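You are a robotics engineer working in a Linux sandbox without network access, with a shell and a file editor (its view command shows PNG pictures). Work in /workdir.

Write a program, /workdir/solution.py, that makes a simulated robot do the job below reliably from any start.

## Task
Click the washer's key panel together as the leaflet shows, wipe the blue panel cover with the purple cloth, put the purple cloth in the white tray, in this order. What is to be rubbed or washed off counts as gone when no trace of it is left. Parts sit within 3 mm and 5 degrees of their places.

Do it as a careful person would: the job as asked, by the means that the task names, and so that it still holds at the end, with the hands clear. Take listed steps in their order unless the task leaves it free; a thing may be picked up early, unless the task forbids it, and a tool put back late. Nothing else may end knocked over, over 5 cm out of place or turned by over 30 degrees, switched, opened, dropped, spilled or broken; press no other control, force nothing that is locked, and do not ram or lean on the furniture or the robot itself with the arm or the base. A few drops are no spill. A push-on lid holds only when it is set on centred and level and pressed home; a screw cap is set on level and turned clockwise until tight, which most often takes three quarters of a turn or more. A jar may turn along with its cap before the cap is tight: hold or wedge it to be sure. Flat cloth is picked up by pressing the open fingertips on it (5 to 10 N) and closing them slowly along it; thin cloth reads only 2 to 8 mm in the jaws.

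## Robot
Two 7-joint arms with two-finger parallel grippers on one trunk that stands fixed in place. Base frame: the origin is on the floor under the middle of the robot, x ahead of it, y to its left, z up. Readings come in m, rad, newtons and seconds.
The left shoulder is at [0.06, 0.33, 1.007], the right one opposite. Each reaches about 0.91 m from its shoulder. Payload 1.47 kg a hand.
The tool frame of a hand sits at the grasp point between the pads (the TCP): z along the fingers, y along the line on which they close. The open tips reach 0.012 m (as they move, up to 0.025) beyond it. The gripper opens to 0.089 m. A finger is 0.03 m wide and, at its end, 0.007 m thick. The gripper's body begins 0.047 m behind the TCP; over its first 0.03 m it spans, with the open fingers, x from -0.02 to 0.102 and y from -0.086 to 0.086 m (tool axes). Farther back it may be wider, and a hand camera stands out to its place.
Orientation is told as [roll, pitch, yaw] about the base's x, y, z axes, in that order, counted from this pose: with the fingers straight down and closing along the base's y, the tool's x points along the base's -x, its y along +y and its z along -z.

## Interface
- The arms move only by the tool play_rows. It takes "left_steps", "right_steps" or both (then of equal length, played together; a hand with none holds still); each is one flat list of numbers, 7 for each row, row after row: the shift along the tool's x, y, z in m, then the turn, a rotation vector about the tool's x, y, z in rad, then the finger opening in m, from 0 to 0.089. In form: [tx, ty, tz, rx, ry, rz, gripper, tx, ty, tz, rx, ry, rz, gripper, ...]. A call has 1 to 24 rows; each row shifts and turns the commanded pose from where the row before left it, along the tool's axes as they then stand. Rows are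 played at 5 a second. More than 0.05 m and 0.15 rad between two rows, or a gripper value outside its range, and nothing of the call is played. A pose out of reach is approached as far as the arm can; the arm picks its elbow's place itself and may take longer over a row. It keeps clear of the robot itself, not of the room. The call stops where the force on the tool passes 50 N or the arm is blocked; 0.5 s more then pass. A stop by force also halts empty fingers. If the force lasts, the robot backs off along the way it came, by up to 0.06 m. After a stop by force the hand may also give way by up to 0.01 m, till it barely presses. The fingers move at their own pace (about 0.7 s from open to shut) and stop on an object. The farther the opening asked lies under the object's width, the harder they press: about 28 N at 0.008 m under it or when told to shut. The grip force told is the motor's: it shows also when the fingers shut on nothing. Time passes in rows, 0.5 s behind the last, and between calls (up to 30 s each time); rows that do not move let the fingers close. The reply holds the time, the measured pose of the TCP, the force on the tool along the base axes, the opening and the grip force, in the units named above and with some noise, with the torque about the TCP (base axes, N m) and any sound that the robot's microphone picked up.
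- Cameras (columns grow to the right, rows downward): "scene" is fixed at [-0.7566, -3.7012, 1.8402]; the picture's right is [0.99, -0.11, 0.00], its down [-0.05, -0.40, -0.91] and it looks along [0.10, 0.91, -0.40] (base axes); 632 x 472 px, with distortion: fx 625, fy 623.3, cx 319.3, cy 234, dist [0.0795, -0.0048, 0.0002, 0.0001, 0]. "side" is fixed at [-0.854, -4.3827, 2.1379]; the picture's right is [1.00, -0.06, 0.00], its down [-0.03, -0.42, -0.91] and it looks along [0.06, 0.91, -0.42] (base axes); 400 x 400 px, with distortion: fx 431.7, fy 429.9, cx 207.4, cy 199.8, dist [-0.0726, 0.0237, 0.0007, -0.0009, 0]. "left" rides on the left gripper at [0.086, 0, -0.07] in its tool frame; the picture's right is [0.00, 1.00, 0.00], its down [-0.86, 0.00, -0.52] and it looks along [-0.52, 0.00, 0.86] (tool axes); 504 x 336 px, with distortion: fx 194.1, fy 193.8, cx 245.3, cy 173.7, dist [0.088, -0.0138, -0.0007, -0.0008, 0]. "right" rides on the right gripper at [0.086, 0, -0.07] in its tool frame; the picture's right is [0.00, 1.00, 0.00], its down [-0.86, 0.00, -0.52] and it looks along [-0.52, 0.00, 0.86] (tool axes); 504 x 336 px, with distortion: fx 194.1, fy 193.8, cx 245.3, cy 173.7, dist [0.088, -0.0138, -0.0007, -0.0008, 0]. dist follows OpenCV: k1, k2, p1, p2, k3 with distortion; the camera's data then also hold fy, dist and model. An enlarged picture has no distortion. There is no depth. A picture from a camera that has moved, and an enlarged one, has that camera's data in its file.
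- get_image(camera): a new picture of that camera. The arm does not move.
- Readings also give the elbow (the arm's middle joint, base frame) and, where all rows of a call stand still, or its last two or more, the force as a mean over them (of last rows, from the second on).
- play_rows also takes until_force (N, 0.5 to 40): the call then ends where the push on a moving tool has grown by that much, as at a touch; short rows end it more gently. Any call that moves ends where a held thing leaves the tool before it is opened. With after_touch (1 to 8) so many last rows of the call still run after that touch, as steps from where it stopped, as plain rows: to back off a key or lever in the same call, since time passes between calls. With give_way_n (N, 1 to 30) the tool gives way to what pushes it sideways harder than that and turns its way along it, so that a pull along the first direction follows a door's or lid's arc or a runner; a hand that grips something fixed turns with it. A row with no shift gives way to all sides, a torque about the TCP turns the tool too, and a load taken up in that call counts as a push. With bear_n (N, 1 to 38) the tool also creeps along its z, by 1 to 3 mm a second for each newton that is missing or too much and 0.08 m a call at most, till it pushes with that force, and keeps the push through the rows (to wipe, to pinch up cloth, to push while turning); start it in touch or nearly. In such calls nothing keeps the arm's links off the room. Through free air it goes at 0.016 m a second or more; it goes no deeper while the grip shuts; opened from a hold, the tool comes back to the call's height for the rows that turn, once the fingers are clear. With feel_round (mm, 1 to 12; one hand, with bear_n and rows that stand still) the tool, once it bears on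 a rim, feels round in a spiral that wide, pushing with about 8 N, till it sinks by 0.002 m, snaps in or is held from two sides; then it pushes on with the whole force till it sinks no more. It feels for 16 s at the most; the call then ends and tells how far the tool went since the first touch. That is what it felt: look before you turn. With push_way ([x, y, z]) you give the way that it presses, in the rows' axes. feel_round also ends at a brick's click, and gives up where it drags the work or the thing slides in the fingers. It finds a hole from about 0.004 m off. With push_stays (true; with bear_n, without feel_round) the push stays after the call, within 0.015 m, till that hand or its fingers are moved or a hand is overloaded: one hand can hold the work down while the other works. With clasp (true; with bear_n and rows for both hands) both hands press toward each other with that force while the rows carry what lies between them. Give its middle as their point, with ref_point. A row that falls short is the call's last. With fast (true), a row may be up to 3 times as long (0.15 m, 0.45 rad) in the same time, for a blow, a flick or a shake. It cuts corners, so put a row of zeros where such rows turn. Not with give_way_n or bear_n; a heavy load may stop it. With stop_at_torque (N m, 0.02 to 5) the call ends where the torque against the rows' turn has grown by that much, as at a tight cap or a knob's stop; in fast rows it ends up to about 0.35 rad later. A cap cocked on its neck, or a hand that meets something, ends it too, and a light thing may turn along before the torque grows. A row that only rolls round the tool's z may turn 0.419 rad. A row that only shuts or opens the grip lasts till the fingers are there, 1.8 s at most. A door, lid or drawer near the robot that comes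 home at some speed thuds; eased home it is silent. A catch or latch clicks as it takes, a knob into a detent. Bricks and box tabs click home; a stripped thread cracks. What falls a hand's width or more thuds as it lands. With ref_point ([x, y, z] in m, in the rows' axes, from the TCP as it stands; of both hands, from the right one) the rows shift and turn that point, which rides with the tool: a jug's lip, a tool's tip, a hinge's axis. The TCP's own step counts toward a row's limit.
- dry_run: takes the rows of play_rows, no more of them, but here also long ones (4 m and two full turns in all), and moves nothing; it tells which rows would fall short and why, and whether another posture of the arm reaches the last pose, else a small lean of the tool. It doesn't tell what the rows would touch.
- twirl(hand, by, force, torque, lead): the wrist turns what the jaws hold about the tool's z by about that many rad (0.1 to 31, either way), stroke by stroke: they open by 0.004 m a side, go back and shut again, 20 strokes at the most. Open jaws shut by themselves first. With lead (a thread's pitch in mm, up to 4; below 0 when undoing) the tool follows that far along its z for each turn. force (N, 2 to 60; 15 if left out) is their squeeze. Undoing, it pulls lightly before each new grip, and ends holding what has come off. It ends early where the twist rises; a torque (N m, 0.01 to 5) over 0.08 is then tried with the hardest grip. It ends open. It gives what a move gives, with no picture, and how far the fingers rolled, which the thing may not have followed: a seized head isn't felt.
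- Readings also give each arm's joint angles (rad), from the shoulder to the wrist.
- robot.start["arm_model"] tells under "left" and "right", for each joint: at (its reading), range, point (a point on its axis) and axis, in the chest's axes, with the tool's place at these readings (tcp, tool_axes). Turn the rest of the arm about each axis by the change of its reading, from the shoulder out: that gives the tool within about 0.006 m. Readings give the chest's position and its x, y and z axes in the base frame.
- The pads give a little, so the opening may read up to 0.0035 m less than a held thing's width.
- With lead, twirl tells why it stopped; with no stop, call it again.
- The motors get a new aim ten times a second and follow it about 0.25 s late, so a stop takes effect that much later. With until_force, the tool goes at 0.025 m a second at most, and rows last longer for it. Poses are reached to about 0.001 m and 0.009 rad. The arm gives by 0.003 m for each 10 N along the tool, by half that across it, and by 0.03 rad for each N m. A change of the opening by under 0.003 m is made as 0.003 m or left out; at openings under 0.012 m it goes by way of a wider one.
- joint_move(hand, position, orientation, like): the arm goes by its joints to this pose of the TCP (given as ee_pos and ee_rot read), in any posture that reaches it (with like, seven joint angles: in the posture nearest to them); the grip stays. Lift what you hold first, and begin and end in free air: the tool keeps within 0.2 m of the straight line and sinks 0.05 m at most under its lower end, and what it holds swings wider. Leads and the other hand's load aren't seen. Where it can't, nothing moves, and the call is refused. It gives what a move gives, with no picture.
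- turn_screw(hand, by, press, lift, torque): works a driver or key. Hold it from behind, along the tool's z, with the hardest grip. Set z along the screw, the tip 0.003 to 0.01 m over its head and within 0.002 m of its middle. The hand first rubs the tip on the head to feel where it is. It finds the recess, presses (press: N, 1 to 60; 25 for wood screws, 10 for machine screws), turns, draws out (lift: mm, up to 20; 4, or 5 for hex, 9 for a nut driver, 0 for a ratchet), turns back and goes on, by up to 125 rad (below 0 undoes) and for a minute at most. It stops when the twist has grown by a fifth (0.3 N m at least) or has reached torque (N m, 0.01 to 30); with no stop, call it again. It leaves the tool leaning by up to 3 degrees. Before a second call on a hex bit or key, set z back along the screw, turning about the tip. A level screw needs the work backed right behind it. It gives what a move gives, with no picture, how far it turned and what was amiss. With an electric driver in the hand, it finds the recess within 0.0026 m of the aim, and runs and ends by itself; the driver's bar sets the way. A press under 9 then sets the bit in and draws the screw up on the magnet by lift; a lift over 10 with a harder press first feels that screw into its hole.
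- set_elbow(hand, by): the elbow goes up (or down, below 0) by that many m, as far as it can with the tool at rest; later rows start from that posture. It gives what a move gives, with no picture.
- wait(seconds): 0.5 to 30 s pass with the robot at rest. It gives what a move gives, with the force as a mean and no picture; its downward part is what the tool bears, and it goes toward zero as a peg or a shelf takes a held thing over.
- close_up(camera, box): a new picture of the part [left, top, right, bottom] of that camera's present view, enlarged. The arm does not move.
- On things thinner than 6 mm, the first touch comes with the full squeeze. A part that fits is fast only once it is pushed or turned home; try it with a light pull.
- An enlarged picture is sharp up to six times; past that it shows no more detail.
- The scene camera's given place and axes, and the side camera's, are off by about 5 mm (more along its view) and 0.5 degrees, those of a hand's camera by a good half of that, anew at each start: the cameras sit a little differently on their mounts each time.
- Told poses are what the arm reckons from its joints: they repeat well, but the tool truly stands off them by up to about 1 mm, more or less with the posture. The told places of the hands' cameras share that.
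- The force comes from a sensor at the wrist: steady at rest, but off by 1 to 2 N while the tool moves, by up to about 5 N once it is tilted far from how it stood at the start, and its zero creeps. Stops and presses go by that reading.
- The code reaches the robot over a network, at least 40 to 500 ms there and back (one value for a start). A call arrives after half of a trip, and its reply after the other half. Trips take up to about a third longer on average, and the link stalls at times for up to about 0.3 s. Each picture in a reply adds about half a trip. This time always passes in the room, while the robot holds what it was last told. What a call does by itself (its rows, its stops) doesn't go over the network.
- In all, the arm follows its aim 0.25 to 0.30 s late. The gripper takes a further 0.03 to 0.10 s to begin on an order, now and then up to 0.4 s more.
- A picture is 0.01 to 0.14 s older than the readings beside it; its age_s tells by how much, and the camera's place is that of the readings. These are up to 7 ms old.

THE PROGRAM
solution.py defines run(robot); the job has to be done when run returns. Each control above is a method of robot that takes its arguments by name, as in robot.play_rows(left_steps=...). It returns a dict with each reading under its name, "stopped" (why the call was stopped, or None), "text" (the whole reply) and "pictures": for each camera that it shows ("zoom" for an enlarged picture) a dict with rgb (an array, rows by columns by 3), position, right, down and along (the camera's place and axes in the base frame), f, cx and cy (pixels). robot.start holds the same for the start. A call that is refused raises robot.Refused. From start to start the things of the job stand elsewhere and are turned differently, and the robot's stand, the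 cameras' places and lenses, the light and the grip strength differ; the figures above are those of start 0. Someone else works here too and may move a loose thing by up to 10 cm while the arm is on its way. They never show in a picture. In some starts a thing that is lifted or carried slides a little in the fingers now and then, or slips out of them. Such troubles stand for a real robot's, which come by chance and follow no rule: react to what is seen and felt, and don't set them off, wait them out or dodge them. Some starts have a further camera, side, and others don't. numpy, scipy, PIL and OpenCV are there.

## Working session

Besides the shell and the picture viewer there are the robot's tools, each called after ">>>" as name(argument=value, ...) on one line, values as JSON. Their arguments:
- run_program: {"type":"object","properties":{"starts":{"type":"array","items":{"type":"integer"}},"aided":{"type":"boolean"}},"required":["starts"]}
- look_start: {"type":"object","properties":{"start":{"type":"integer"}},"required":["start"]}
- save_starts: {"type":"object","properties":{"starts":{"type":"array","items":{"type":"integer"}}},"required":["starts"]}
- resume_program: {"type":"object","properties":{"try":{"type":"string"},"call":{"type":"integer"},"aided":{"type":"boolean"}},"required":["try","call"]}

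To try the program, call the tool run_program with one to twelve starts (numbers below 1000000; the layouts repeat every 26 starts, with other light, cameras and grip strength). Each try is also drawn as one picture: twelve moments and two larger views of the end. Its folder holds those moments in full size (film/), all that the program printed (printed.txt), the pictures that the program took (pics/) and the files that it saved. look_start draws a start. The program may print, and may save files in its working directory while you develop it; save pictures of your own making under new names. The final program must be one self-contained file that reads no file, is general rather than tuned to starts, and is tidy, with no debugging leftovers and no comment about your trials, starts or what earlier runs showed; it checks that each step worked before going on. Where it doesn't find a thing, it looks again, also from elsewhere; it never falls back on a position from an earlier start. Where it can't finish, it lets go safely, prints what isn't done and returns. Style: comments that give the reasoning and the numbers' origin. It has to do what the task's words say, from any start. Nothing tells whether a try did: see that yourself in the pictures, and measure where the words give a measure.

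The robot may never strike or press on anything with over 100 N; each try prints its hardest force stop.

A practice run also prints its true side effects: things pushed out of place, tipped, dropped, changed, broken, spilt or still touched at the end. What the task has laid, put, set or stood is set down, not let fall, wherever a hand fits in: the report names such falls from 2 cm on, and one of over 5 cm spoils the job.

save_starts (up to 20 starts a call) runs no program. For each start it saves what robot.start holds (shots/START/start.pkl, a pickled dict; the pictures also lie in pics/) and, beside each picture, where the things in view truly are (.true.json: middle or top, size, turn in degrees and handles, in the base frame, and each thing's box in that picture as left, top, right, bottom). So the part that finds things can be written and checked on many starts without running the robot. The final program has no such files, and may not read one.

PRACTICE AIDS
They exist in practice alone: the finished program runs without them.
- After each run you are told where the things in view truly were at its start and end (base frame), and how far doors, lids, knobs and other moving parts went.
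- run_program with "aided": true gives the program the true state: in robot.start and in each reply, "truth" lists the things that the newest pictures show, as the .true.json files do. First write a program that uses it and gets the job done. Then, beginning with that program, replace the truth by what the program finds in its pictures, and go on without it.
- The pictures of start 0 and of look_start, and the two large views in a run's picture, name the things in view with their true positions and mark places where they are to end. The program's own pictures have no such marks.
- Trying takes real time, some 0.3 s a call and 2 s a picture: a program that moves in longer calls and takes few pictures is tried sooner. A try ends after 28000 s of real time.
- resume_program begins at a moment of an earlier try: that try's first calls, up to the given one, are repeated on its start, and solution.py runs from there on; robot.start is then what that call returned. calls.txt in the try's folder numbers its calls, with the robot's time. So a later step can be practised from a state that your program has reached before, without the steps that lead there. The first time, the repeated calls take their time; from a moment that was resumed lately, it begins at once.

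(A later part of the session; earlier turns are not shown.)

View /workdir/pics/sheet_scene0.png

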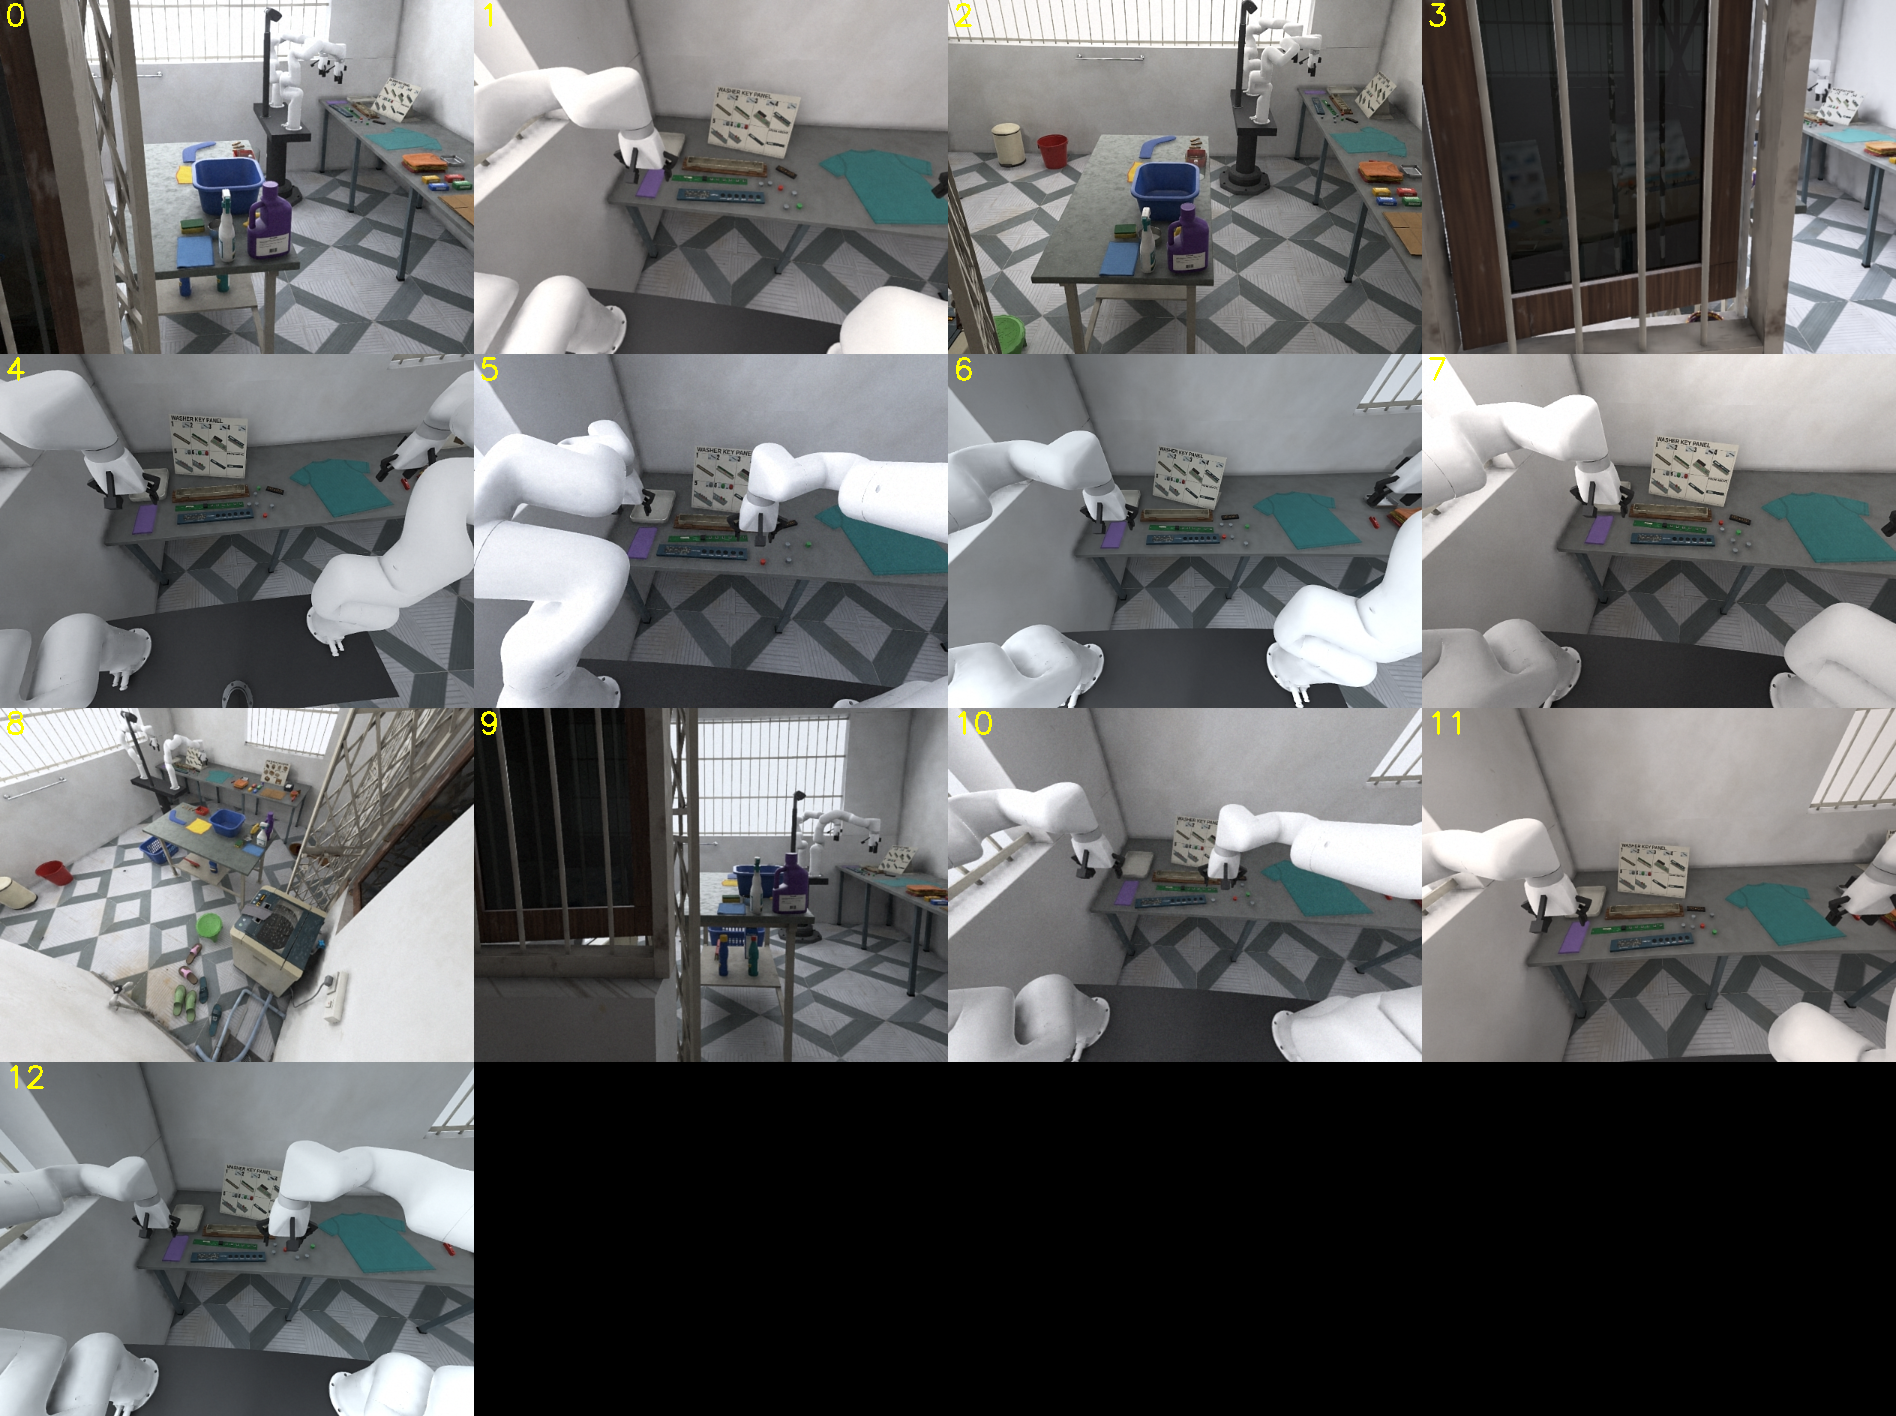

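```bash
cd /workdir; python3 - <<'EOF'
import pickle, json, glob, numpy as np
allth={}
for s in range(26):
    d=pickle.load(open(f'shots/{s}/start.pkl','rb'))
    th={}
    for f in glob.glob(f'shots/{s}/pics/*.true.json'):
        for t in json.load(open(f))['things']:
            key=(t['name'],tuple(t.get('centre',t.get('top'))))
            th[key]=t
    print(s,'L',d['left_ee_pos'],d['left_ee_rot'],'R',d['right_ee_pos'],d['right_ee_rot'], len(d['pictures']), np.round(d['pictures']['scene']['position'],2), len(th))
    for k,t in th.items(): allth.setdefault(k[0],[]).append(list(k[1])+[ (t.get('yaw') or 0)%360])
for k,v in allth.items():
    v=np.array(v); print(k,len(v),v.min(0),v.max(0))
EOF
```

```text
0 L [0.4141, 0.2068, 1.0356] [0.0, 0.0, 0.0] R [0.4466, -0.1208, 1.0467] [0.0, 0.0, 0.0] 4 [-0.76 -3.7   1.84] 11
1 L [0.3944, 0.2415, 1.0496] [0.001, -0.002, 0.0] R [0.4809, -0.6288, 0.9891] [0.0, 0.0, 0.0] 4 [-0.02  0.01  1.5 ] 12
2 L [0.3566, 0.1618, 1.0933] [0.0, 0.0, 0.0] R [0.4252, -0.1829, 1.0805] [0.0, -0.002, -0.002] 4 [-0.44 -3.61  2.05] 11
3 L [0.415, 0.206, 1.0942] [0.0, 0.0, 0.0] R [0.4771, -0.6341, 1.0068] [0.0, 0.0, -0.002] 4 [-1.12 -3.76  1.46] 12
4 L [0.3981, 0.2359, 1.0878] [-0.002, -0.002, -0.002] R [0.4756, -0.6364, 1.0255] [0.0, 0.0, 0.0] 4 [-0.03 -0.01  1.49] 12
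5 L [0.5464, 0.3271, 0.9968] [0.0, 0.0, -0.003] R [0.4564, -0.0764, 0.9942] [0.002, 0.0, -0.002] 4 [-0.02  0.01  1.5 ] 13
6 L [0.4018, 0.23, 1.0522] [0.0, -0.001, 0.0] R [0.4597, -0.6562, 1.0981] [0.0, 0.0, -0.002] 4 [-0.02 -0.    1.5 ] 11
7 L [0.4084, 0.2173, 1.0759] [0.0, 0.0, 0.0] R [0.4678, -0.646, 1.0012] [0.0, 0.0, 0.0] 4 [-0.02  0.01  1.5 ] 12
8 L [0.3972, 0.2372, 1.0619] [0.002, 0.0, -0.002] R [0.4743, -0.6378, 1.0108] [0.0, 0.0, 0.0] 4 [-2.13 -2.77  2.17] 12
9 L [0.4031, 0.2278, 1.0685] [0.0, 0.0, 0.0] R [0.4846, -0.6237, 1.0112] [0.0, 0.0, 0.0] 4 [-0.74 -3.87  1.29] 12
10 L [0.4348, 0.3229, 1.067] [0.0, -0.002, 0.0] R [0.453, -0.0943, 1.0238] [0.0, 0.0, 0.0] 4 [-0.02  0.    1.5 ] 12
11 L [0.3908, 0.2473, 1.0954] [0.002, 0.002, -0.01] R [0.38, -0.5703, 1.0687] [0.0, 0.0, -0.002] 4 [-0.01 -0.    1.52] 11
12 L [0.4844, 0.3361, 0.9921] [0.0, 0.0, 0.0] R [0.3768, -0.1066, 1.0844] [0.0, 0.0, 0.0] 4 [-0.02  0.    1.51] 11
13 L [0.4126, 0.2092, 1.0332] [0.0, 0.0, -0.002] R [0.3847, -0.564, 1.0697] [0.0, 0.0, 0.002] 4 [-0.02  0.01  1.51] 11
14 L [0.3831, 0.2604, 1.0991] [-0.002, -0.004, 0.005] R [0.4315, -0.1671, 1.0748] [0.0, 0.0, -0.001] 4 [-0.38 -3.91  1.19] 11
15 L [0.4492, 0.2884, 1.0391] [0.002, 0.0, 0.0] R [0.4711, -0.6423, 1.0194] [0.0, 0.0, 0.0] 4 [-1.06 -4.5   1.69] 12
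16 L [0.4167, 0.2008, 1.0578] [-0.002, 0.0, -0.003] R [0.4849, -0.6233, 1.0254] [0.0, 0.0, 0.0] 4 [-0.4  -3.62  2.04] 12
17 L [0.4098, 0.2145, 1.0466] [0.002, 0.0, 0.0] R [0.4582, -0.0668, 0.991] [0.0, 0.0, -0.002] 4 [-0.02  0.    1.5 ] 12
18 L [0.415, 0.2046, 1.0771] [0.0, -0.002, 0.0] R [0.3884, -0.5594, 1.0663] [0.0, 0.0, 0.0] 4 [-1.19 -3.74  1.39] 11
19 L [0.378, 0.2666, 1.0675] [-0.002, 0.002, 0.0] R [0.442, -0.1367, 1.0183] [0.0, 0.0, 0.0] 4 [-0.1  -3.9   2.24] 11
20 L [0.3957, 0.2403, 1.0868] [0.0, -0.002, 0.0] R [0.4529, -0.0951, 1.0536] [0.0, 0.0, 0.0] 4 [-0.02 -0.    1.5 ] 12
21 L [0.3519, 0.1719, 1.097] [0.0, 0.0, 0.0] R [0.3753, -0.5769, 1.0909] [0.0, 0.0, 0.0] 4 [-0.02 -0.01  1.51] 11
22 L [0.4168, 0.2014, 1.0187] [0.0, 0.0, -0.002] R [0.4404, -0.142, 1.0215] [-0.001, 0.0, 0.0] 4 [-0.02  0.01  1.5 ] 11
23 L [0.5565, 0.368, 1.0382] [0.0, -0.002, 0.0] R [0.3924, -0.5535, 1.0607] [0.0, 0.0, -0.002] 4 [-0.02  0.    1.51] 12
24 L [0.411, 0.2128, 1.0395] [0.0, -0.002, 0.0] R [0.4578, -0.0669, 1.033] [0.0, 0.0, 0.0] 4 [-0.02  0.01  1.5 ] 12
25 L [0.3939, 0.2426, 1.0887] [0.002, 0.0, 0.002] R [0.441, -0.1406, 1.0532] [0.0, 0.0, -0.002] 4 [-0.02  0.    1.5 ] 11
green circuit board 26 [6.39e-01 1.00e-03 7.47e-01 2.66e+02] [6.77e-01 1.32e-01 7.47e-01 2.75e+02]
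black display block 26 [  0.719  -0.309   0.746 234.   ] [ 7.81e-01 -2.32e-01  7.46e-01  3.05e+02]
blue panel cover 26 [5.53e-01 1.20e-02 7.47e-01 2.65e+02] [5.92e-01 1.25e-01 7.47e-01 2.78e+02]
silver key cap 104 [  0.528  -0.39    0.75  142.   ] [ 7.72e-01 -1.07e-01  7.50e-01  2.17e+02]
red key cap 26 [  0.543  -0.271   0.75  147.   ] [ 7.14e-01 -1.19e-01  7.50e-01  2.16e+02]
green key cap 26 [  0.533  -0.369   0.75  149.   ] [ 7.69e-01 -1.89e-01  7.50e-01  2.16e+02]
purple cloth 26 [0.62  0.382 0.743 0.   ] [0.62  0.382 0.743 0.   ]
panel tray 26 [  0.86    0.385   0.744 270.   ] [  0.86    0.385   0.744 270.   ]
teal t-shirt 8 [ 0.771 -0.689  0.742  0.   ] [ 0.771 -0.689  0.742  0.   ]
beige panel shell 5 [7.60e-01 5.00e-02 7.64e-01 2.70e+02] [7.60e-01 5.00e-02 7.64e-01 2.70e+02]
white tray 2 [  0.86    0.385   0.755 270.   ] [  0.86    0.385   0.755 270.   ]
```

```bash
mkdir -p /workdir/dev; cd /workdir; cat > dev/base.py <<'EOF'
import numpy as np, cv2, pickle
from scipy.spatial.transform import Rotation as Rot
R0 = np.diag([-1.0, 1.0, -1.0])
def rot(roll=0., pitch=0., yaw=0.):
    return Rot.from_euler('xyz', [roll, pitch, yaw]).as_matrix() @ R0
class Arm:
    def __init__(s, robot, side):
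        s.r, s.side = robot, side
        s.last = robot.start
        s.p = np.array(robot.start[side+'_ee_pos']); s.R = rot(*robot.start[side+'_ee_rot']); s.g = 0.089
        if robot.start[side+'_finger_gap'] < 0.085: s.g = robot.start[side+'_finger_gap']
    def sync(s):
        s.p = np.array(s.last[s.side+'_ee_pos']); s.R = rot(*s.last[s.side+'_ee_rot'])
    def rows(s, p, R, g, step=0.045, ang=0.14):
        p = np.array(p, float)
        rv = Rot.from_matrix(s.R.T @ R).as_rotvec()
        n = int(max(1, np.ceil(np.linalg.norm(p-s.p)/step), np.ceil(np.linalg.norm(rv)/ang)))
        out = []; Rc = s.R
        for i in range(n):
            out.append(list(Rc.T @ (p-s.p)/n) + list(rv/n) + [g])
            Rc = Rc @ Rot.from_rotvec(rv/n).as_matrix()
        return out
    def play(s, rows, **k):
        s.last = s.r.play_rows(**{s.side+'_steps': [float(v) for r in rows for v in r]}, **k)
        return s.last
    def go(s, p=None, R=None, g=None, step=0.045, **k):
        s.sync()
        p = s.p if p is None else p; R = s.R if R is None else R; s.g = s.g if g is None else g
        rows = s.rows(p, R, s.g, step)
        for i in range(0, len(rows), 24):
            s.play(rows[i:i+24], **k)
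        s.sync()
        return s.last
SHOTS = []
def keep(name, pic, last=None):
    SHOTS.append((name, pic, {k: v for k, v in (last or {}).items() if k != 'pictures'}))
    pickle.dump(SHOTS, open('shots.pkl', 'wb'))
EOF
cat > dev/ex1.py <<'EOF'
def run(robot):
    R = Arm(robot, 'right'); L = Arm(robot, 'left')
    print(robot.start.get('truth'))
    r = L.go([0.45, 0.42, 1.05], rot())
    print(r['text']); print(r.keys(), r['pictures'].keys())
    r = R.go([0.66, 0.05, 0.98], rot(0, -0.9, 0))
    print(r['text'])
    r = robot.get_image(camera='right'); keep('leaf', r['pictures']['right'], r); print(r['text'])
    r = robot.close_up(camera='right', box=[130, 80, 370, 240]); keep('leafz', r['pictures']['zoom'], r); print(r['text'])
    print({k: (v.shape if k=='rgb' else v) for k, v in r['pictures']['zoom'].items()})
    for bx in ([130, 80, 250, 160], [250, 80, 370, 160], [130, 160, 250, 240], [250, 160, 370, 240]):
        r = robot.close_up(camera='right', box=bx); keep('leafz', r['pictures']['zoom'], r)
    r = R.go([0.70, 0.05, 0.93], rot(0, 0.3, 0))
    print(r['text'])
    r = robot.get_image(camera='right'); keep('top', r['pictures']['right'], r)
    for bx in ([80, 80, 250, 250], [250, 80, 420, 250]):
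        r = robot.close_up(camera='right', box=bx); keep('topz', r['pictures']['zoom'], r)
EOF
cat dev/base.py dev/ex1.py > solution.py
```

```text
(no output)
```

>>> run_program(starts=[0], aided=true)

```text
start 0: the program ran to its end; ended at 8 s after 12 calls; force stops 0; side effects: none; picture: runs/004_start0/film.png
truly, at the start (base frame, m): green circuit board middle [0.65, 0.037, 0.747], turned -90.0 degrees; black display block middle [0.75, -0.282, 0.746], turned -55.0 degrees; blue panel cover middle [0.563, 0.092, 0.747], turned -85.0 degrees; silver key cap middle [0.556, -0.198, 0.75], turned -162.0 degrees; silver key cap middle [0.704, -0.192, 0.75], turned -167.0 degrees; silver key cap middle [0.62, -0.249, 0.75], turned -166.0 degrees; silver key cap middle [0.575, -0.248, 0.75], turned -175.0 degrees; red key cap middle [0.644, -0.185, 0.75], turned 168.0 degrees; green key cap middle [0.645, -0.314, 0.75], turned 165.0 degrees; purple cloth middle [0.62, 0.382, 0.743], its own corners [[0.529, 0.426, 0.742], [0.531, 0.425, 0.745], [0.71, 0.421, 0.745], [0.708, 0.424, 0.742]], 56% lying open; panel tray top [0.86, 0.385, 0.744], turned -90.0 degrees
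truly, at the end (base frame, m): green circuit board middle [0.65, 0.037, 0.747], turned -90.0 degrees; black display block middle [0.75, -0.282, 0.746], turned -55.0 degrees; blue panel cover middle [0.563, 0.092, 0.747], turned -85.0 degrees; silver key cap middle [0.556, -0.198, 0.75], turned -162.0 degrees; silver key cap middle [0.704, -0.192, 0.75], turned -167.0 degrees; silver key cap middle [0.62, -0.249, 0.75], turned -166.0 degrees; silver key cap middle [0.575, -0.248, 0.75], turned -175.0 degrees; red key cap middle [0.644, -0.185, 0.75], turned 168.0 degrees; green key cap middle [0.645, -0.314, 0.75], turned 165.0 degrees; purple cloth middle [0.62, 0.382, 0.743], its own corners [[0.529, 0.426, 0.742], [0.531, 0.425, 0.745], [0.71, 0.421, 0.745], [0.708, 0.424, 0.742]], 56% lying open; panel tray top [0.86, 0.385, 0.744], turned -90.0 degrees; beige panel shell middle [0.76, 0.05, 0.764], turned -90.0 degrees; leaflet middle [0.967, -0.079, 0.873], turned -79.0 degrees; white tray middle [0.86, 0.385, 0.755], turned -90.0 degrees
[0.0, -0.0001, 1.0071]
chest axes: [[1.0, 0.0, 0.0], [0.0, 1.0, 0.0001], [0.0, -0.0001, 1.0]]
dict_keys(['stopped', 'text', 'time', 'left_ee_pos', 'left_ee_rot', 'left_wrist_force', 'left_torque', 'left_finger_gap', 'left_grasp_force', 'left_joint angles', 'left_elbow', 'right_ee_pos', 'right_ee_rot', 'right_wrist_force', 'right_torque', 'right_finger_gap', 'right_grasp_force', 'right_joint angles', 'right_elbow', "left joints allow a turn about the tool's z of", 'chest position', 'chest axes', 'truth', 'pictures']) dict_keys([])
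time: 4.4
left_ee_pos: [0.4497, 0.4198, 1.0502]
left_ee_rot: [0.0, 0.0, 0.0]
left_wrist_force: [-0.2, -0.2, 0.0]
left_torque: [0.04, -0.03, 0.0]
left_finger_gap: 0.0888
left_grasp_force: 0.0
left_joint angles: [0.824, -0.452, -0.859, 2.066, -0.342, 1.395, -3.06]
left_elbow: [0.0231, 0.4282, 1.2861]
right_ee_pos: [0.6609, 0.0487, 0.9798]
right_ee_rot: [0.002, -0.897, 0.0]
right_wrist_force: [-0.6, 0.2, 0.0]
right_torque: [-0.02, -0.07, -0.02]
right_finger_gap: 0.0888
right_grasp_force: 0.0
right_joint angles: [0.932, 0.473, -0.363, 1.696, -0.972, 0.421, -1.682]
right_elbow: [0.181, -0.199, 1.246]
right joints allow a turn about the tool's z of: [6.109, -1.396]
chest position: [0.0, -0.0, 1.0071]
chest axes: [[1.0, 0.0, 0.0], [0.0, 1.0, 0.0], [0.0, 0.0, 1.0]]
taken
2.10 times; it has an f, cx and cy of its own
{'position': array([0.5527, 0.0489, 0.9568]), 'right': array([-0.0016,  1.    ,  0.0018]), 'down': array([ 0.1296, -0.0015,  0.9916]), 'along': array([ 0.9916,  0.0018, -0.1296]), 'f': 408.1, 'cx': 242.5, 'cy': 193.3, 'age_s': 0.076, 'rgb': (332, 504, 3)}
time: 7.5
left_ee_pos: [0.4497, 0.4198, 1.0502]
left_ee_rot: [0.0, 0.0, 0.0]
left_wrist_force: [0.1, -0.6, 0.0]
left_torque: [0.09, 0.01, 0.0]
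left_finger_gap: 0.0888
left_grasp_force: 0.1
left_joint angles: [0.824, -0.452, -0.859, 2.066, -0.342, 1.395, -3.06]
left_elbow: [0.0231, 0.4282, 1.2861]
right_ee_pos: [0.6842, 0.0505, 0.9492]
right_ee_rot: [0.0, -0.152, 0.002]
right_wrist_force: [0.0, 0.2, 0.2]
right_torque: [-0.02, 0.0, 0.0]
right_finger_gap: 0.0888
right_grasp_force: 0.0
right_joint angles: [0.553, 1.08, 0.084, 0.471, -0.161, 1.464, -2.548]
right_elbow: [0.2981, -0.1771, 1.0991]
right hand out of reach, approached as far as the arm can: row 6 (row 6: the arm is stretched; short by 0.003 m and 0.052 rad)
right joints allow a turn about the tool's z of: [5.76, -0.524]
chest position: [0.0, -0.0, 1.0071]
chest axes: [[1.0, 0.0, 0.0], [0.0, 1.0, 0.0], [0.0, 0.0, 1.0]]
```

```bash
cd /workdir; ls runs/004_start0 runs/004_start0/*/; cat runs/004_start0/calls.txt; head -c 3000 runs/004_start0/printed.txt
```

```text
runs/004_start0:
calls.txt
film
film.png
pics
printed.txt
shots.pkl
solution.py

runs/004_start0/film/:
00_0s.png
01_0s.png
02_0s.png
03_8s.png
04_8s.png
05_8s.png
06_8s.png
07_8s.png
08_8s.png
09_8s.png
10_8s.png
11_8s.png

runs/004_start0/pics/:
000_left.json
000_left.png
000_right.json
000_right.png
000_scene.json
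000_scene.png
000_side.json
000_side.png
003_right.json
003_right.png
004_zoom.json
004_zoom.png
005_zoom.json
005_zoom.png
006_zoom.json
006_zoom.png
007_zoom.json
007_zoom.png
008_zoom.json
008_zoom.png
011_right.json
011_right.png
012_zoom.json
012_zoom.png
013_zoom.json
013_zoom.png
1 1.6 s play_rows
2 4.4 s play_rows
3 4.4 s get_image
4 4.5 s close_up
5 4.6 s close_up
6 4.7 s close_up
7 4.8 s close_up
8 4.9 s close_up
9 7.5 s play_rows
10 7.6 s get_image
11 7.7 s close_up
12 7.8 s close_up
[{'name': 'green circuit board', 'centre': [0.65, 0.037, 0.747], 'size': [0.36, 0.038, 0.015], 'yaw': -90.0, 'tilt': 0, 'foot_top_z': [0.74, 0.755]}, {'name': 'black display block', 'centre': [0.75, -0.282, 0.746], 'size': [0.1, 0.028, 0.012], 'yaw': -55.0, 'tilt': 0, 'foot_top_z': [0.74, 0.752]}, {'name': 'blue panel cover', 'centre': [0.563, 0.092, 0.747], 'size': [0.381, 0.057, 0.014], 'yaw': -85.0, 'tilt': 0, 'foot_top_z': [0.74, 0.754]}, {'name': 'silver key cap', 'centre': [0.556, -0.198, 0.75], 'size': [0.02, 0.02, 0.02], 'yaw': -162.0, 'tilt': 0, 'foot_top_z': [0.74, 0.76]}, {'name': 'silver key cap', 'centre': [0.704, -0.192, 0.75], 'size': [0.02, 0.02, 0.02], 'yaw': -167.0, 'tilt': 0, 'foot_top_z': [0.74, 0.76]}, {'name': 'silver key cap', 'centre': [0.62, -0.249, 0.75], 'size': [0.02, 0.02, 0.02], 'yaw': -166.0, 'tilt': 0, 'foot_top_z': [0.74, 0.76]}, {'name': 'silver key cap', 'centre': [0.575, -0.248, 0.75], 'size': [0.02, 0.02, 0.02], 'yaw': -175.0, 'tilt': 0, 'foot_top_z': [0.74, 0.76]}, {'name': 'red key cap', 'centre': [0.644, -0.185, 0.75], 'size': [0.02, 0.02, 0.02], 'yaw': 168.0, 'tilt': 0, 'foot_top_z': [0.74, 0.76]}, {'name': 'green key cap', 'centre': [0.645, -0.314, 0.75], 'size': [0.02, 0.02, 0.02], 'yaw': 165.0, 'tilt': 0, 'foot_top_z': [0.74, 0.76]}, {'name':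 'purple cloth', 'centre': [0.62, 0.382, 0.743], 'corners': [[0.529, 0.337, 0.743], [0.71, 0.335, 0.742], [0.708, 0.424, 0.742], [0.529, 0.426, 0.742]], 'top_z': 0.749, 'own_corners': [[0.529, 0.426, 0.742], [0.531, 0.425, 0.745], [0.71, 0.421, 0.745], [0.708, 0.424, 0.742]], 'lies_open': 0.56}, {'name': 'panel tray', 'top': [0.86, 0.385, 0.744], 'size': [0.174, 0.229], 'yaw': -90.0}]
time: 1.6
left_ee_pos: [0.4499, 0.4195, 1.0503]
left_ee_rot: [-0.002, 0.002, -0.002]
left_wrist_force: [0.7, -0.7, -0.6]
left_torque: [0.1, 0.1, 0.0]
left_finger_gap: 0.0888
left_grasp_force: 0.1
left_joint angles: [0.829, -0.452, -0.862, 2.063, -0.342, 1.396, -3.061]
left_elbow: [0.0239, 0.4289, 1.285]
right_ee_pos: [0.4467, -0.1213, 1.0466]
right_ee_rot: [0.0, 0.0, 0.0]
right_wrist_force: [-0.4, 0.0, 0.3]
right_torque: [0.0, -0.06, 0.01]
right_finger_gap: 0.0888
right_grasp_force: 0.0
right_joint angles: [0.747, -0.14, -0.236, 1.96, -0.033, 1.318, -2.618]
right_elbow: [0.0759, -0.3321, 1.3039]
left joints allow a turn about the tool's z of: [0.698, -6.283]
chest position: [0.0, -0.0001, 1.0071]
chest axes: [[1.0, 0.0, 0.0], [0.0, 1.0, 0.0001], [0.0, -0.0001, 1.0]]
dict_keys(['stopped', 'text', 'time', 'left_ee_pos', 'left_ee_rot', 'left_wrist_force', 'left_torque', 'left_finger_gap', 'left_grasp_force', 'left_joint angles', 'left_elbow', 'right_ee_pos', 'right_ee_rot', 'right_wrist_force', 'right_torque', 'right_finger_gap', 'right_grasp_force', 'right_joint angles', 'right_elbow', "left joints allow a turn about the tool's z of", 'chest position', 'chest axes', 'truth', 'pictures']) dict_keys([])
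time: 4.4
left_ee_pos: [0.4497, 0.4198, 1.0502]
left_ee_rot: [0.0, 0.0, 0.0]
left_wrist
```

View /workdir/runs/004_start0/film.png

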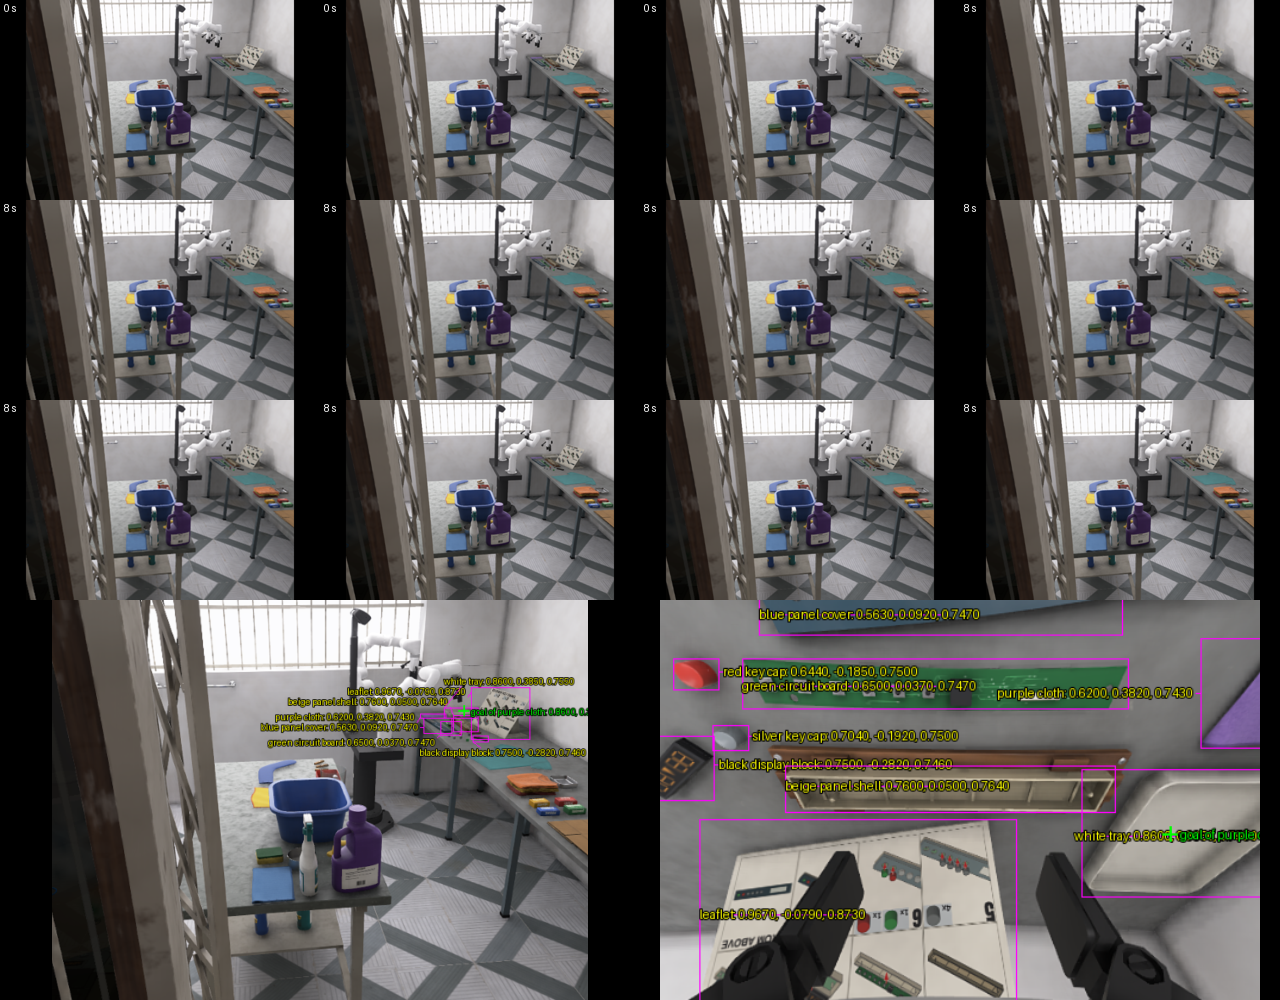

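```bash
cd /workdir; python3 - <<'EOF'
import cv2, numpy as np
d='runs/004_start0/pics/'
def L(n): return cv2.resize(cv2.rotate(cv2.imread(d+n+'.png'),cv2.ROTATE_180),(504,336))
cv2.imwrite('pics/a.png',np.vstack([np.hstack([L('003_right'),L('004_zoom'),L('011_right')]),np.hstack([L('008_zoom'),L('007_zoom'),L('012_zoom')]),np.hstack([L('006_zoom'),L('005_zoom'),L('013_zoom')])]))
EOF
```

```text
(no output)
```

View /workdir/pics/a.png

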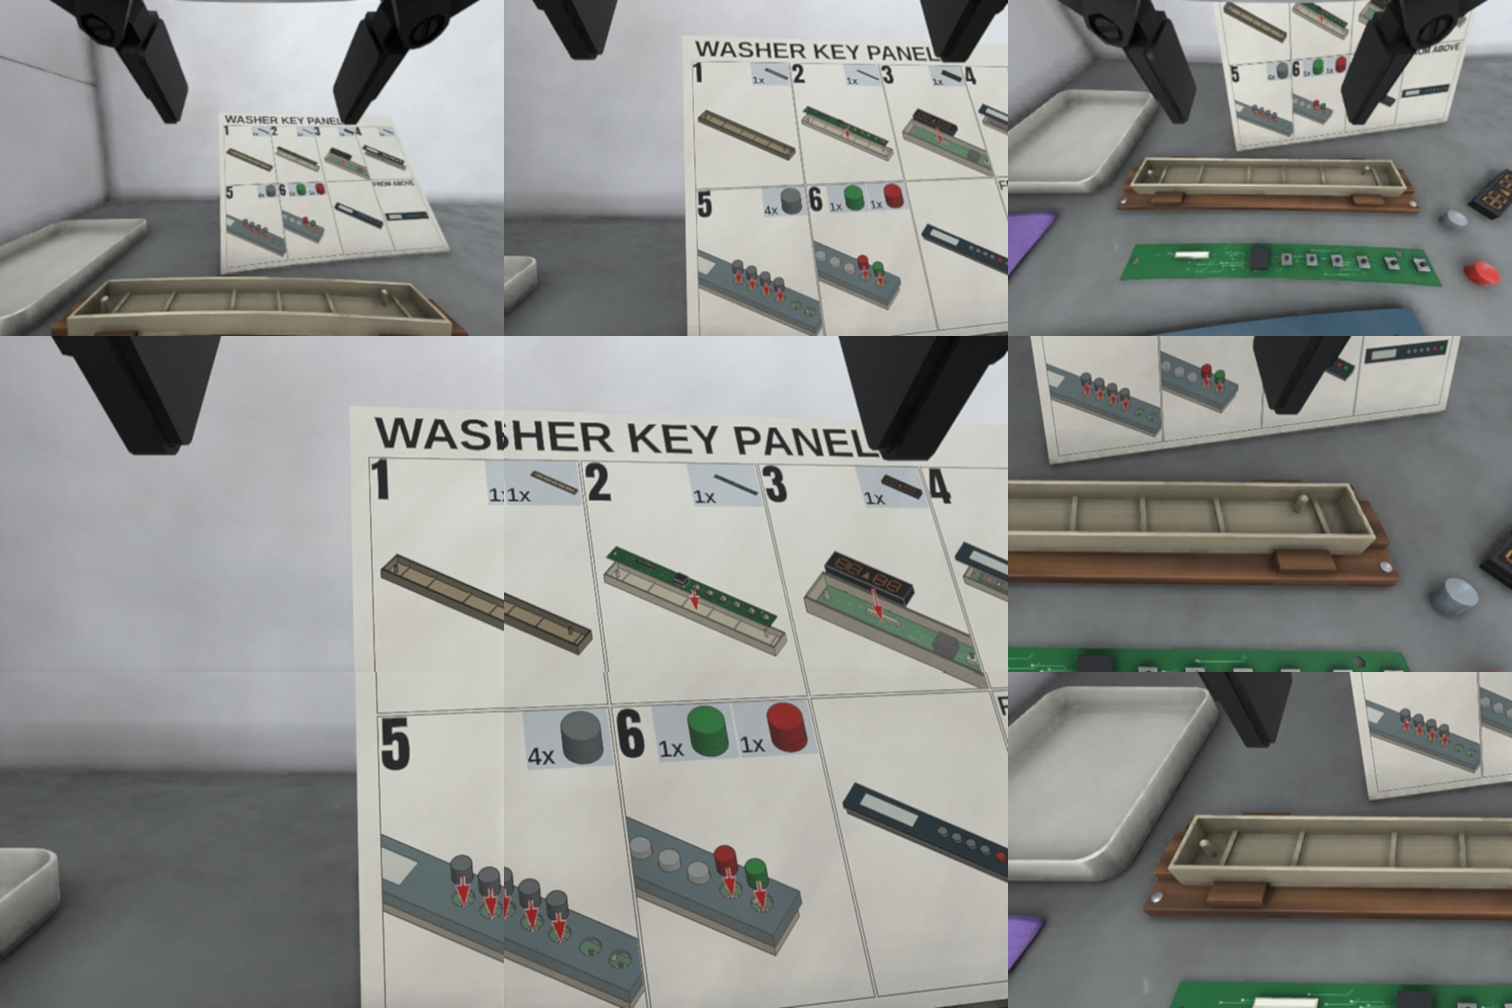

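```bash
cd /workdir; cat > dev/kin.py <<'EOF'
import numpy as np, pickle
from scipy.spatial.transform import Rotation as Rot
from scipy.optimize import least_squares
R0 = np.diag([-1.0, 1.0, -1.0])
def rot(roll=0., pitch=0., yaw=0.):
    return Rot.from_euler('xyz', [roll, pitch, yaw]).as_matrix() @ R0
class Kin:
    def __init__(s, start, side):
        m = start['arm_model'][side]
        s.at = np.array(m['at']); s.rng = np.array(m['range']); s.pt = np.array(m['point']) + np.array(start['chest position'])
        s.ax = np.array(m['axis']); s.ax /= np.linalg.norm(s.ax, axis=1)[:, None]
        s.tcp = np.array(m['tcp']) + np.array(start['chest position']); s.R = np.array(m['tool_axes']).T
    def fk(s, q, pts=False):
        R = np.eye(3); t = np.zeros(3); P = []
        for i in range(7):
            P.append(R @ s.pt[i] + t)
            Ri = Rot.from_rotvec(s.ax[i]*(q[i]-s.at[i])).as_matrix()
            t = t + R @ (s.pt[i] - Ri @ s.pt[i]); R = R @ Ri
        if pts: return np.array(P)
        return R @ s.tcp + t, R @ s.R
    def wrist(s, p, R):
        "distance from shoulder to the wrist centre for the best / worst last joint"
        z = R[:, 2]; c = p - z*0.247
        d = c - s.pt[0]; dz = d @ z; dr = np.linalg.norm(d - dz*z)
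        return np.hypot(dz, dr-0.076)
if __name__ == '__main__':
    st = pickle.load(open('shots/0/start.pkl', 'rb'))
    for side in ('left', 'right'):
        k = Kin(st, side)
        print(side, np.linalg.norm(k.pt[3]-k.pt[1]), np.linalg.norm(k.pt[4]-k.pt[3]), k.pt[6]-k.pt[5], k.tcp-k.pt[6])
    L, R = Kin(st, 'left'), Kin(st, 'right')
    print(R.fk([0.553, 1.08, 0.084, 0.471, -0.161, 1.464, -2.548]), R.wrist(np.array([0.6842, 0.0505, 0.9492]), rot(0,-0.152,0)))
    for name, k, sg in (('L', L, 1), ('R', R, -1)):
      for y in (0.23, 0.15, 0.1, 0.05, 0.02, -0.02, -0.06, -0.1, -0.13):
        for z in (0.78, 0.83):
            p = np.array([0.76, y, z])
            print(name, y, z, 'pitch', [round(k.wrist(p, rot(0, -np.radians(a), 0)), 3) for a in (0, 5, 10, 15, 20, 25, 30)], 'roll', [round(k.wrist(p, rot(-sg*np.radians(a), 0, 0)), 3) for a in (10, 20, 30, 40, 50)])
EOF
python3 dev/kin.py | sed 's/np.float64//g'
```

```text
left 0.29766929636762995 0.35112963418088194 [ 0.0691 -0.0317 -0.097 ] [ 0.      0.     -0.1498]
right 0.2976218069967319 0.3510837079672026 [ 0.0658  0.038  -0.097 ] [ 0.      0.     -0.1498]
(array([0.68486708, 0.05011401, 0.94942939]), array([[-9.88052771e-01, -1.36481426e-03,  1.54110541e-01],
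       [-1.44786397e-03,  9.99998881e-01, -4.26741673e-04],
       [-1.54109786e-01, -6.44695244e-04, -9.88053601e-01]])) 0.6484818764852676
L 0.23 0.78 pitch [(0.631), (0.61), (0.59), (0.57), (0.552), (0.536), (0.521)] roll [(0.627), (0.624), (0.625), (0.627), (0.633)]
L 0.23 0.83 pitch [(0.635), (0.613), (0.592), (0.572), (0.553), (0.535), (0.519)] roll [(0.63), (0.627), (0.626), (0.627), (0.63)]
L 0.15 0.78 pitch [(0.647), (0.626), (0.606), (0.587), (0.57), (0.554), (0.539)] roll [(0.637), (0.631), (0.627), (0.626), (0.628)]
L 0.15 0.83 pitch [(0.651), (0.629), (0.609), (0.589), (0.57), (0.553), (0.537)] roll [(0.641), (0.633), (0.627), (0.624), (0.624)]
L 0.1 0.78 pitch [(0.661), (0.641), (0.621), (0.603), (0.585), (0.57), (0.555)] roll [(0.649), (0.639), (0.633), (0.629), (0.629)]
L 0.1 0.83 pitch [(0.665), (0.644), (0.624), (0.604), (0.586), (0.569), (0.553)] roll [(0.652), (0.641), (0.633), (0.628), (0.626)]
L 0.05 0.78 pitch [(0.678), (0.658), (0.639), (0.621), (0.604), (0.589), (0.575)] roll [(0.663), (0.651), (0.642), (0.636), (0.634)]
L 0.05 0.83 pitch [(0.682), (0.661), (0.642), (0.623), (0.605), (0.588), (0.573)] roll [(0.666), (0.653), (0.642), (0.635), (0.631)]
L 0.02 0.78 pitch [(0.69), (0.67), (0.652), (0.634), (0.617), (0.602), (0.588)] roll [(0.673), (0.66), (0.649), (0.642), (0.639)]
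L 0.02 0.83 pitch [(0.693), (0.673), (0.654), (0.635), (0.618), (0.601), (0.586)] roll [(0.676), (0.662), (0.65), (0.641), (0.636)]
L -0.02 0.78 pitch [(0.707), (0.688), (0.669), (0.652), (0.636), (0.621), (0.607)] roll [(0.689), (0.673), (0.661), (0.653), (0.648)]
L -0.02 0.83 pitch [(0.71), (0.691), (0.672), (0.653), (0.636), (0.62), (0.606)] roll [(0.691), (0.675), (0.661), (0.651), (0.644)]
L -0.06 0.78 pitch [(0.726), (0.707), (0.689), (0.672), (0.656), (0.642), (0.628)] roll [(0.706), (0.689), (0.675), (0.665), (0.659)]
L -0.06 0.83 pitch [(0.729), (0.71), (0.691), (0.673), (0.657), (0.641), (0.627)] roll [(0.708), (0.69), (0.675), (0.663), (0.655)]
L -0.1 0.78 pitch [(0.746), (0.728), (0.71), (0.694), (0.678), (0.664), (0.651)] roll [(0.724), (0.706), (0.69), (0.679), (0.671)]
L -0.1 0.83 pitch [(0.749), (0.73), (0.712), (0.695), (0.679), (0.664), (0.65)] roll [(0.727), (0.707), (0.69), (0.677), (0.668)]
L -0.13 0.78 pitch [(0.762), (0.744), (0.727), (0.711), (0.696), (0.682), (0.669)] roll [(0.739), (0.719), (0.703), (0.691), (0.682)]
L -0.13 0.83 pitch [(0.765), (0.747), (0.729), (0.712), (0.696), (0.681), (0.668)] roll [(0.742), (0.721), (0.703), (0.689), (0.678)]
R 0.23 0.78 pitch [(0.821), (0.804), (0.788), (0.773), (0.759), (0.746), (0.734)] roll [(0.795), (0.772), (0.752), (0.737), (0.727)]
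R 0.23 0.83 pitch [(0.823), (0.806), (0.79), (0.774), (0.759), (0.746), (0.733)] roll [(0.797), (0.773), (0.752), (0.735), (0.722)]
R 0.15 0.78 pitch [(0.773), (0.755), (0.739), (0.723), (0.708), (0.694), (0.681)] roll [(0.75), (0.729), (0.712), (0.699), (0.69)]
R 0.15 0.83 pitch [(0.776), (0.758), (0.741), (0.724), (0.708), (0.694), (0.68)] roll [(0.752), (0.73), (0.712), (0.697), (0.686)]
R 0.1 0.78 pitch [(0.746), (0.728), (0.71), (0.694), (0.678), (0.664), (0.651)] roll [(0.724), (0.706), (0.69), (0.679), (0.671)]
R 0.1 0.83 pitch [(0.749), (0.73), (0.712), (0.695), (0.679), (0.664), (0.65)] roll [(0.727), (0.707), (0.69), (0.677), (0.668)]
R 0.05 0.78 pitch [(0.721), (0.702), (0.684), (0.667), (0.651), (0.636), (0.623)] roll [(0.701), (0.685), (0.671), (0.661), (0.656)]
R 0.05 0.83 pitch [(0.724), (0.705), (0.686), (0.668), (0.652), (0.636), (0.622)] roll [(0.704), (0.686), (0.671), (0.66), (0.652)]
R 0.02 0.78 pitch [(0.707), (0.688), (0.669), (0.652), (0.636), (0.621), (0.607)] roll [(0.689), (0.673), (0.661), (0.653), (0.648)]
R 0.02 0.83 pitch [(0.71), (0.691), (0.672), (0.653), (0.636), (0.62), (0.606)] roll [(0.691), (0.675), (0.661), (0.651), (0.644)]
R -0.02 0.78 pitch [(0.69), (0.67), (0.652), (0.634), (0.617), (0.602), (0.588)] roll [(0.673), (0.66), (0.649), (0.642), (0.639)]
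R -0.02 0.83 pitch [(0.693), (0.673), (0.654), (0.635), (0.618), (0.601), (0.586)] roll [(0.676), (0.662), (0.65), (0.641), (0.636)]
R -0.06 0.78 pitch [(0.675), (0.655), (0.635), (0.617), (0.6), (0.585), (0.571)] roll [(0.66), (0.648), (0.64), (0.635), (0.633)]
R -0.06 0.83 pitch [(0.678), (0.657), (0.638), (0.619), (0.601), (0.584), (0.569)] roll [(0.663), (0.65), (0.64), (0.633), (0.629)]
R -0.1 0.78 pitch [(0.661), (0.641), (0.621), (0.603), (0.585), (0.57), (0.555)] roll [(0.649), (0.639), (0.633), (0.629), (0.629)]
R -0.1 0.83 pitch [(0.665), (0.644), (0.624), (0.604), (0.586), (0.569), (0.553)] roll [(0.652), (0.641), (0.633), (0.628), (0.626)]
R -0.13 0.78 pitch [(0.652), (0.632), (0.612), (0.593), (0.576), (0.56), (0.545)] roll [(0.642), (0.634), (0.629), (0.627), (0.628)]
R -0.13 0.83 pitch [(0.656), (0.635), (0.614), (0.595), (0.576), (0.559), (0.543)] roll [(0.645), (0.636), (0.629), (0.625), (0.624)]
```

```bash
cd /workdir; cat >> dev/base.py <<'EOF'
CAM_P = np.array([0.086, 0, -0.07])
CAM_R = np.array([[0, 1, 0], [-0.856, 0, -0.517], [-0.517, 0, 0.856]]).T
def proj(pic, P):
    P = np.atleast_2d(P) - pic['position']
    x, y, z = P @ pic['right'], P @ pic['down'], P @ pic['along']
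    x, y = x/z, y/z
    if 'dist' in pic:
        k1, k2, p1, p2, k3 = pic['dist']; r2 = x*x+y*y; s = 1+k1*r2+k2*r2*r2
        x, y = x*s+2*p1*x*y+p2*(r2+2*x*x), y*s+p1*(r2+2*y*y)+2*p2*x*y
    return np.c_[pic['f']*x+pic['cx'], pic.get('fy', pic['f'])*y+pic['cy']]
def snap(arm, name, targets=(), half=42):
    r = arm.r.get_image(camera=arm.side); pic = r['pictures'][arm.side]; keep(name, pic, r)
    for i, t in enumerate(targets):
        h = half if len(t) == 3 else t[3]
        u, v = proj(pic, np.array(t[:3]))[0]
        u = np.clip(u, h, 504-h); v = np.clip(v, h*2/3, 336-h*2/3)
        z = arm.r.close_up(camera=arm.side, box=[int(u-h), int(v-h*2/3), int(u+h), int(v+h*2/3)])
        keep(f'{name}_{i}', z['pictures']['zoom'], z)
    return pic
EOF
cat > dev/ex2.py <<'EOF'
def run(robot):
    R = Arm(robot, 'right'); L = Arm(robot, 'left')
    L.go([0.45, 0.42, 1.05], rot())
    R.go([0.74, -0.06, 0.98], rot(0, -0.9, 0))
    snap(R, 'leaf', [(0.98, 0.04, 0.92, 50), (0.99, -0.06, 0.92, 50), (1.0, -0.16, 0.92, 50), (0.93, 0.03, 0.80, 50), (0.94, -0.08, 0.8, 50), (0.95, -0.19, 0.8, 50)])
    R.go([0.70, -0.22, 0.84], rot(0, 0, 0))
    snap(R, 'caps', [(0.644, -0.185, 0.75), (0.704, -0.192, 0.75), (0.75, -0.282, 0.746, 90), (0.65, -0.12, 0.745, 70)])
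    R.go([0.72, -0.27, 0.80], rot(0, -0.6, 0))
    snap(R, 'disp', [(0.75, -0.282, 0.746, 90), (0.704, -0.192, 0.75)])
    R.go([0.55, -0.05, 0.90], rot(0, -0.3, 0))
    R.go([0.56, -0.05, 0.79], rot(0, -0.5, 0))
    snap(R, 'lowR', [(0.563, -0.05, 0.75, 90), (0.65, -0.11, 0.745, 50), (0.65, 0.03, 0.745, 50), (0.76, -0.11, 0.77)])
    R.go([0.60, -0.05, 0.90], rot(0, -0.3, 0))
    R.go([0.76, -0.08, 0.85], rot(0, -0.3, 0))
    snap(R, 'shR', [(0.76, -0.11, 0.77, 60), (0.76, -0.01, 0.77, 60), (0.65, -0.11, 0.745, 70), (0.65, -0.03, 0.745, 70)])
    R.go([0.45, -0.35, 1.0], rot())
    L.go([0.65, 0.2, 0.95], rot())
    L.go([0.77, 0.18, 0.85], rot(0, -0.25, 0))
    snap(L, 'shL', [(0.76, 0.21, 0.77, 60), (0.76, 0.11, 0.77, 60), (0.65, 0.19, 0.745, 70), (0.65, 0.1, 0.745, 70)])
    L.go([0.70, 0.08, 0.84], rot(0, -0.05, 0))
    snap(L, 'bdL', [(0.65, 0.05, 0.75, 60), (0.65, 0.13, 0.745, 60), (0.65, 0.2, 0.745, 60)])
    L.go([0.62, 0.18, 0.86], rot(0, 0, 0))
    snap(L, 'cvL', [(0.555, 0.25, 0.754, 80), (0.56, 0.17, 0.754, 80), (0.563, 0.09, 0.754, 80)])
    L.go([0.63, 0.0, 0.86], rot(0, 0, 0))
    snap(L, 'cvR', [(0.57, 0.04, 0.754, 80), (0.575, -0.06, 0.754, 80)])
    L.go([0.66, 0.36, 0.95], rot(0, 0, 0))
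    snap(L, 'cloth', [(0.62, 0.38, 0.745, 120), (0.86, 0.385, 0.745, 120)])
EOF
cat dev/base.py dev/ex2.py > solution.py
cat > dev/sheet.py <<'EOF'
import sys, pickle, cv2, numpy as np, re
def sheet(run, pat, out='pics/a.png', cols=3, w=504):
    S = pickle.load(open(run+'/shots.pkl', 'rb')); ims = []
    for n, p, r in S:
        if re.search(pat, n):
            im = cv2.rotate(p['rgb'][:, :, ::-1].copy(), cv2.ROTATE_180)
            k = min(w/im.shape[1], w*2/3/im.shape[0]); im = cv2.resize(im, None, fx=k, fy=k, interpolation=cv2.INTER_CUBIC)
            c = np.zeros((int(w*2/3)+1, w+1, 3), np.uint8); c[:im.shape[0], :im.shape[1]] = im
            cv2.putText(c, n, (4, 16), 0, 0.5, (0, 255, 255), 1); ims.append(c)
    while len(ims) % cols: ims.append(np.zeros_like(ims[0]))
    cv2.imwrite(out, np.vstack([np.hstack(ims[i:i+cols]) for i in range(0, len(ims), cols)]))
if __name__ == '__main__':
    a = sys.argv
    sheet(a[1], a[2], a[3] if len(a) > 3 else 'pics/a.png', int(a[4]) if len(a) > 4 else 3, int(a[5]) if len(a) > 5 else 504)
EOF
```

```text
(no output)
```

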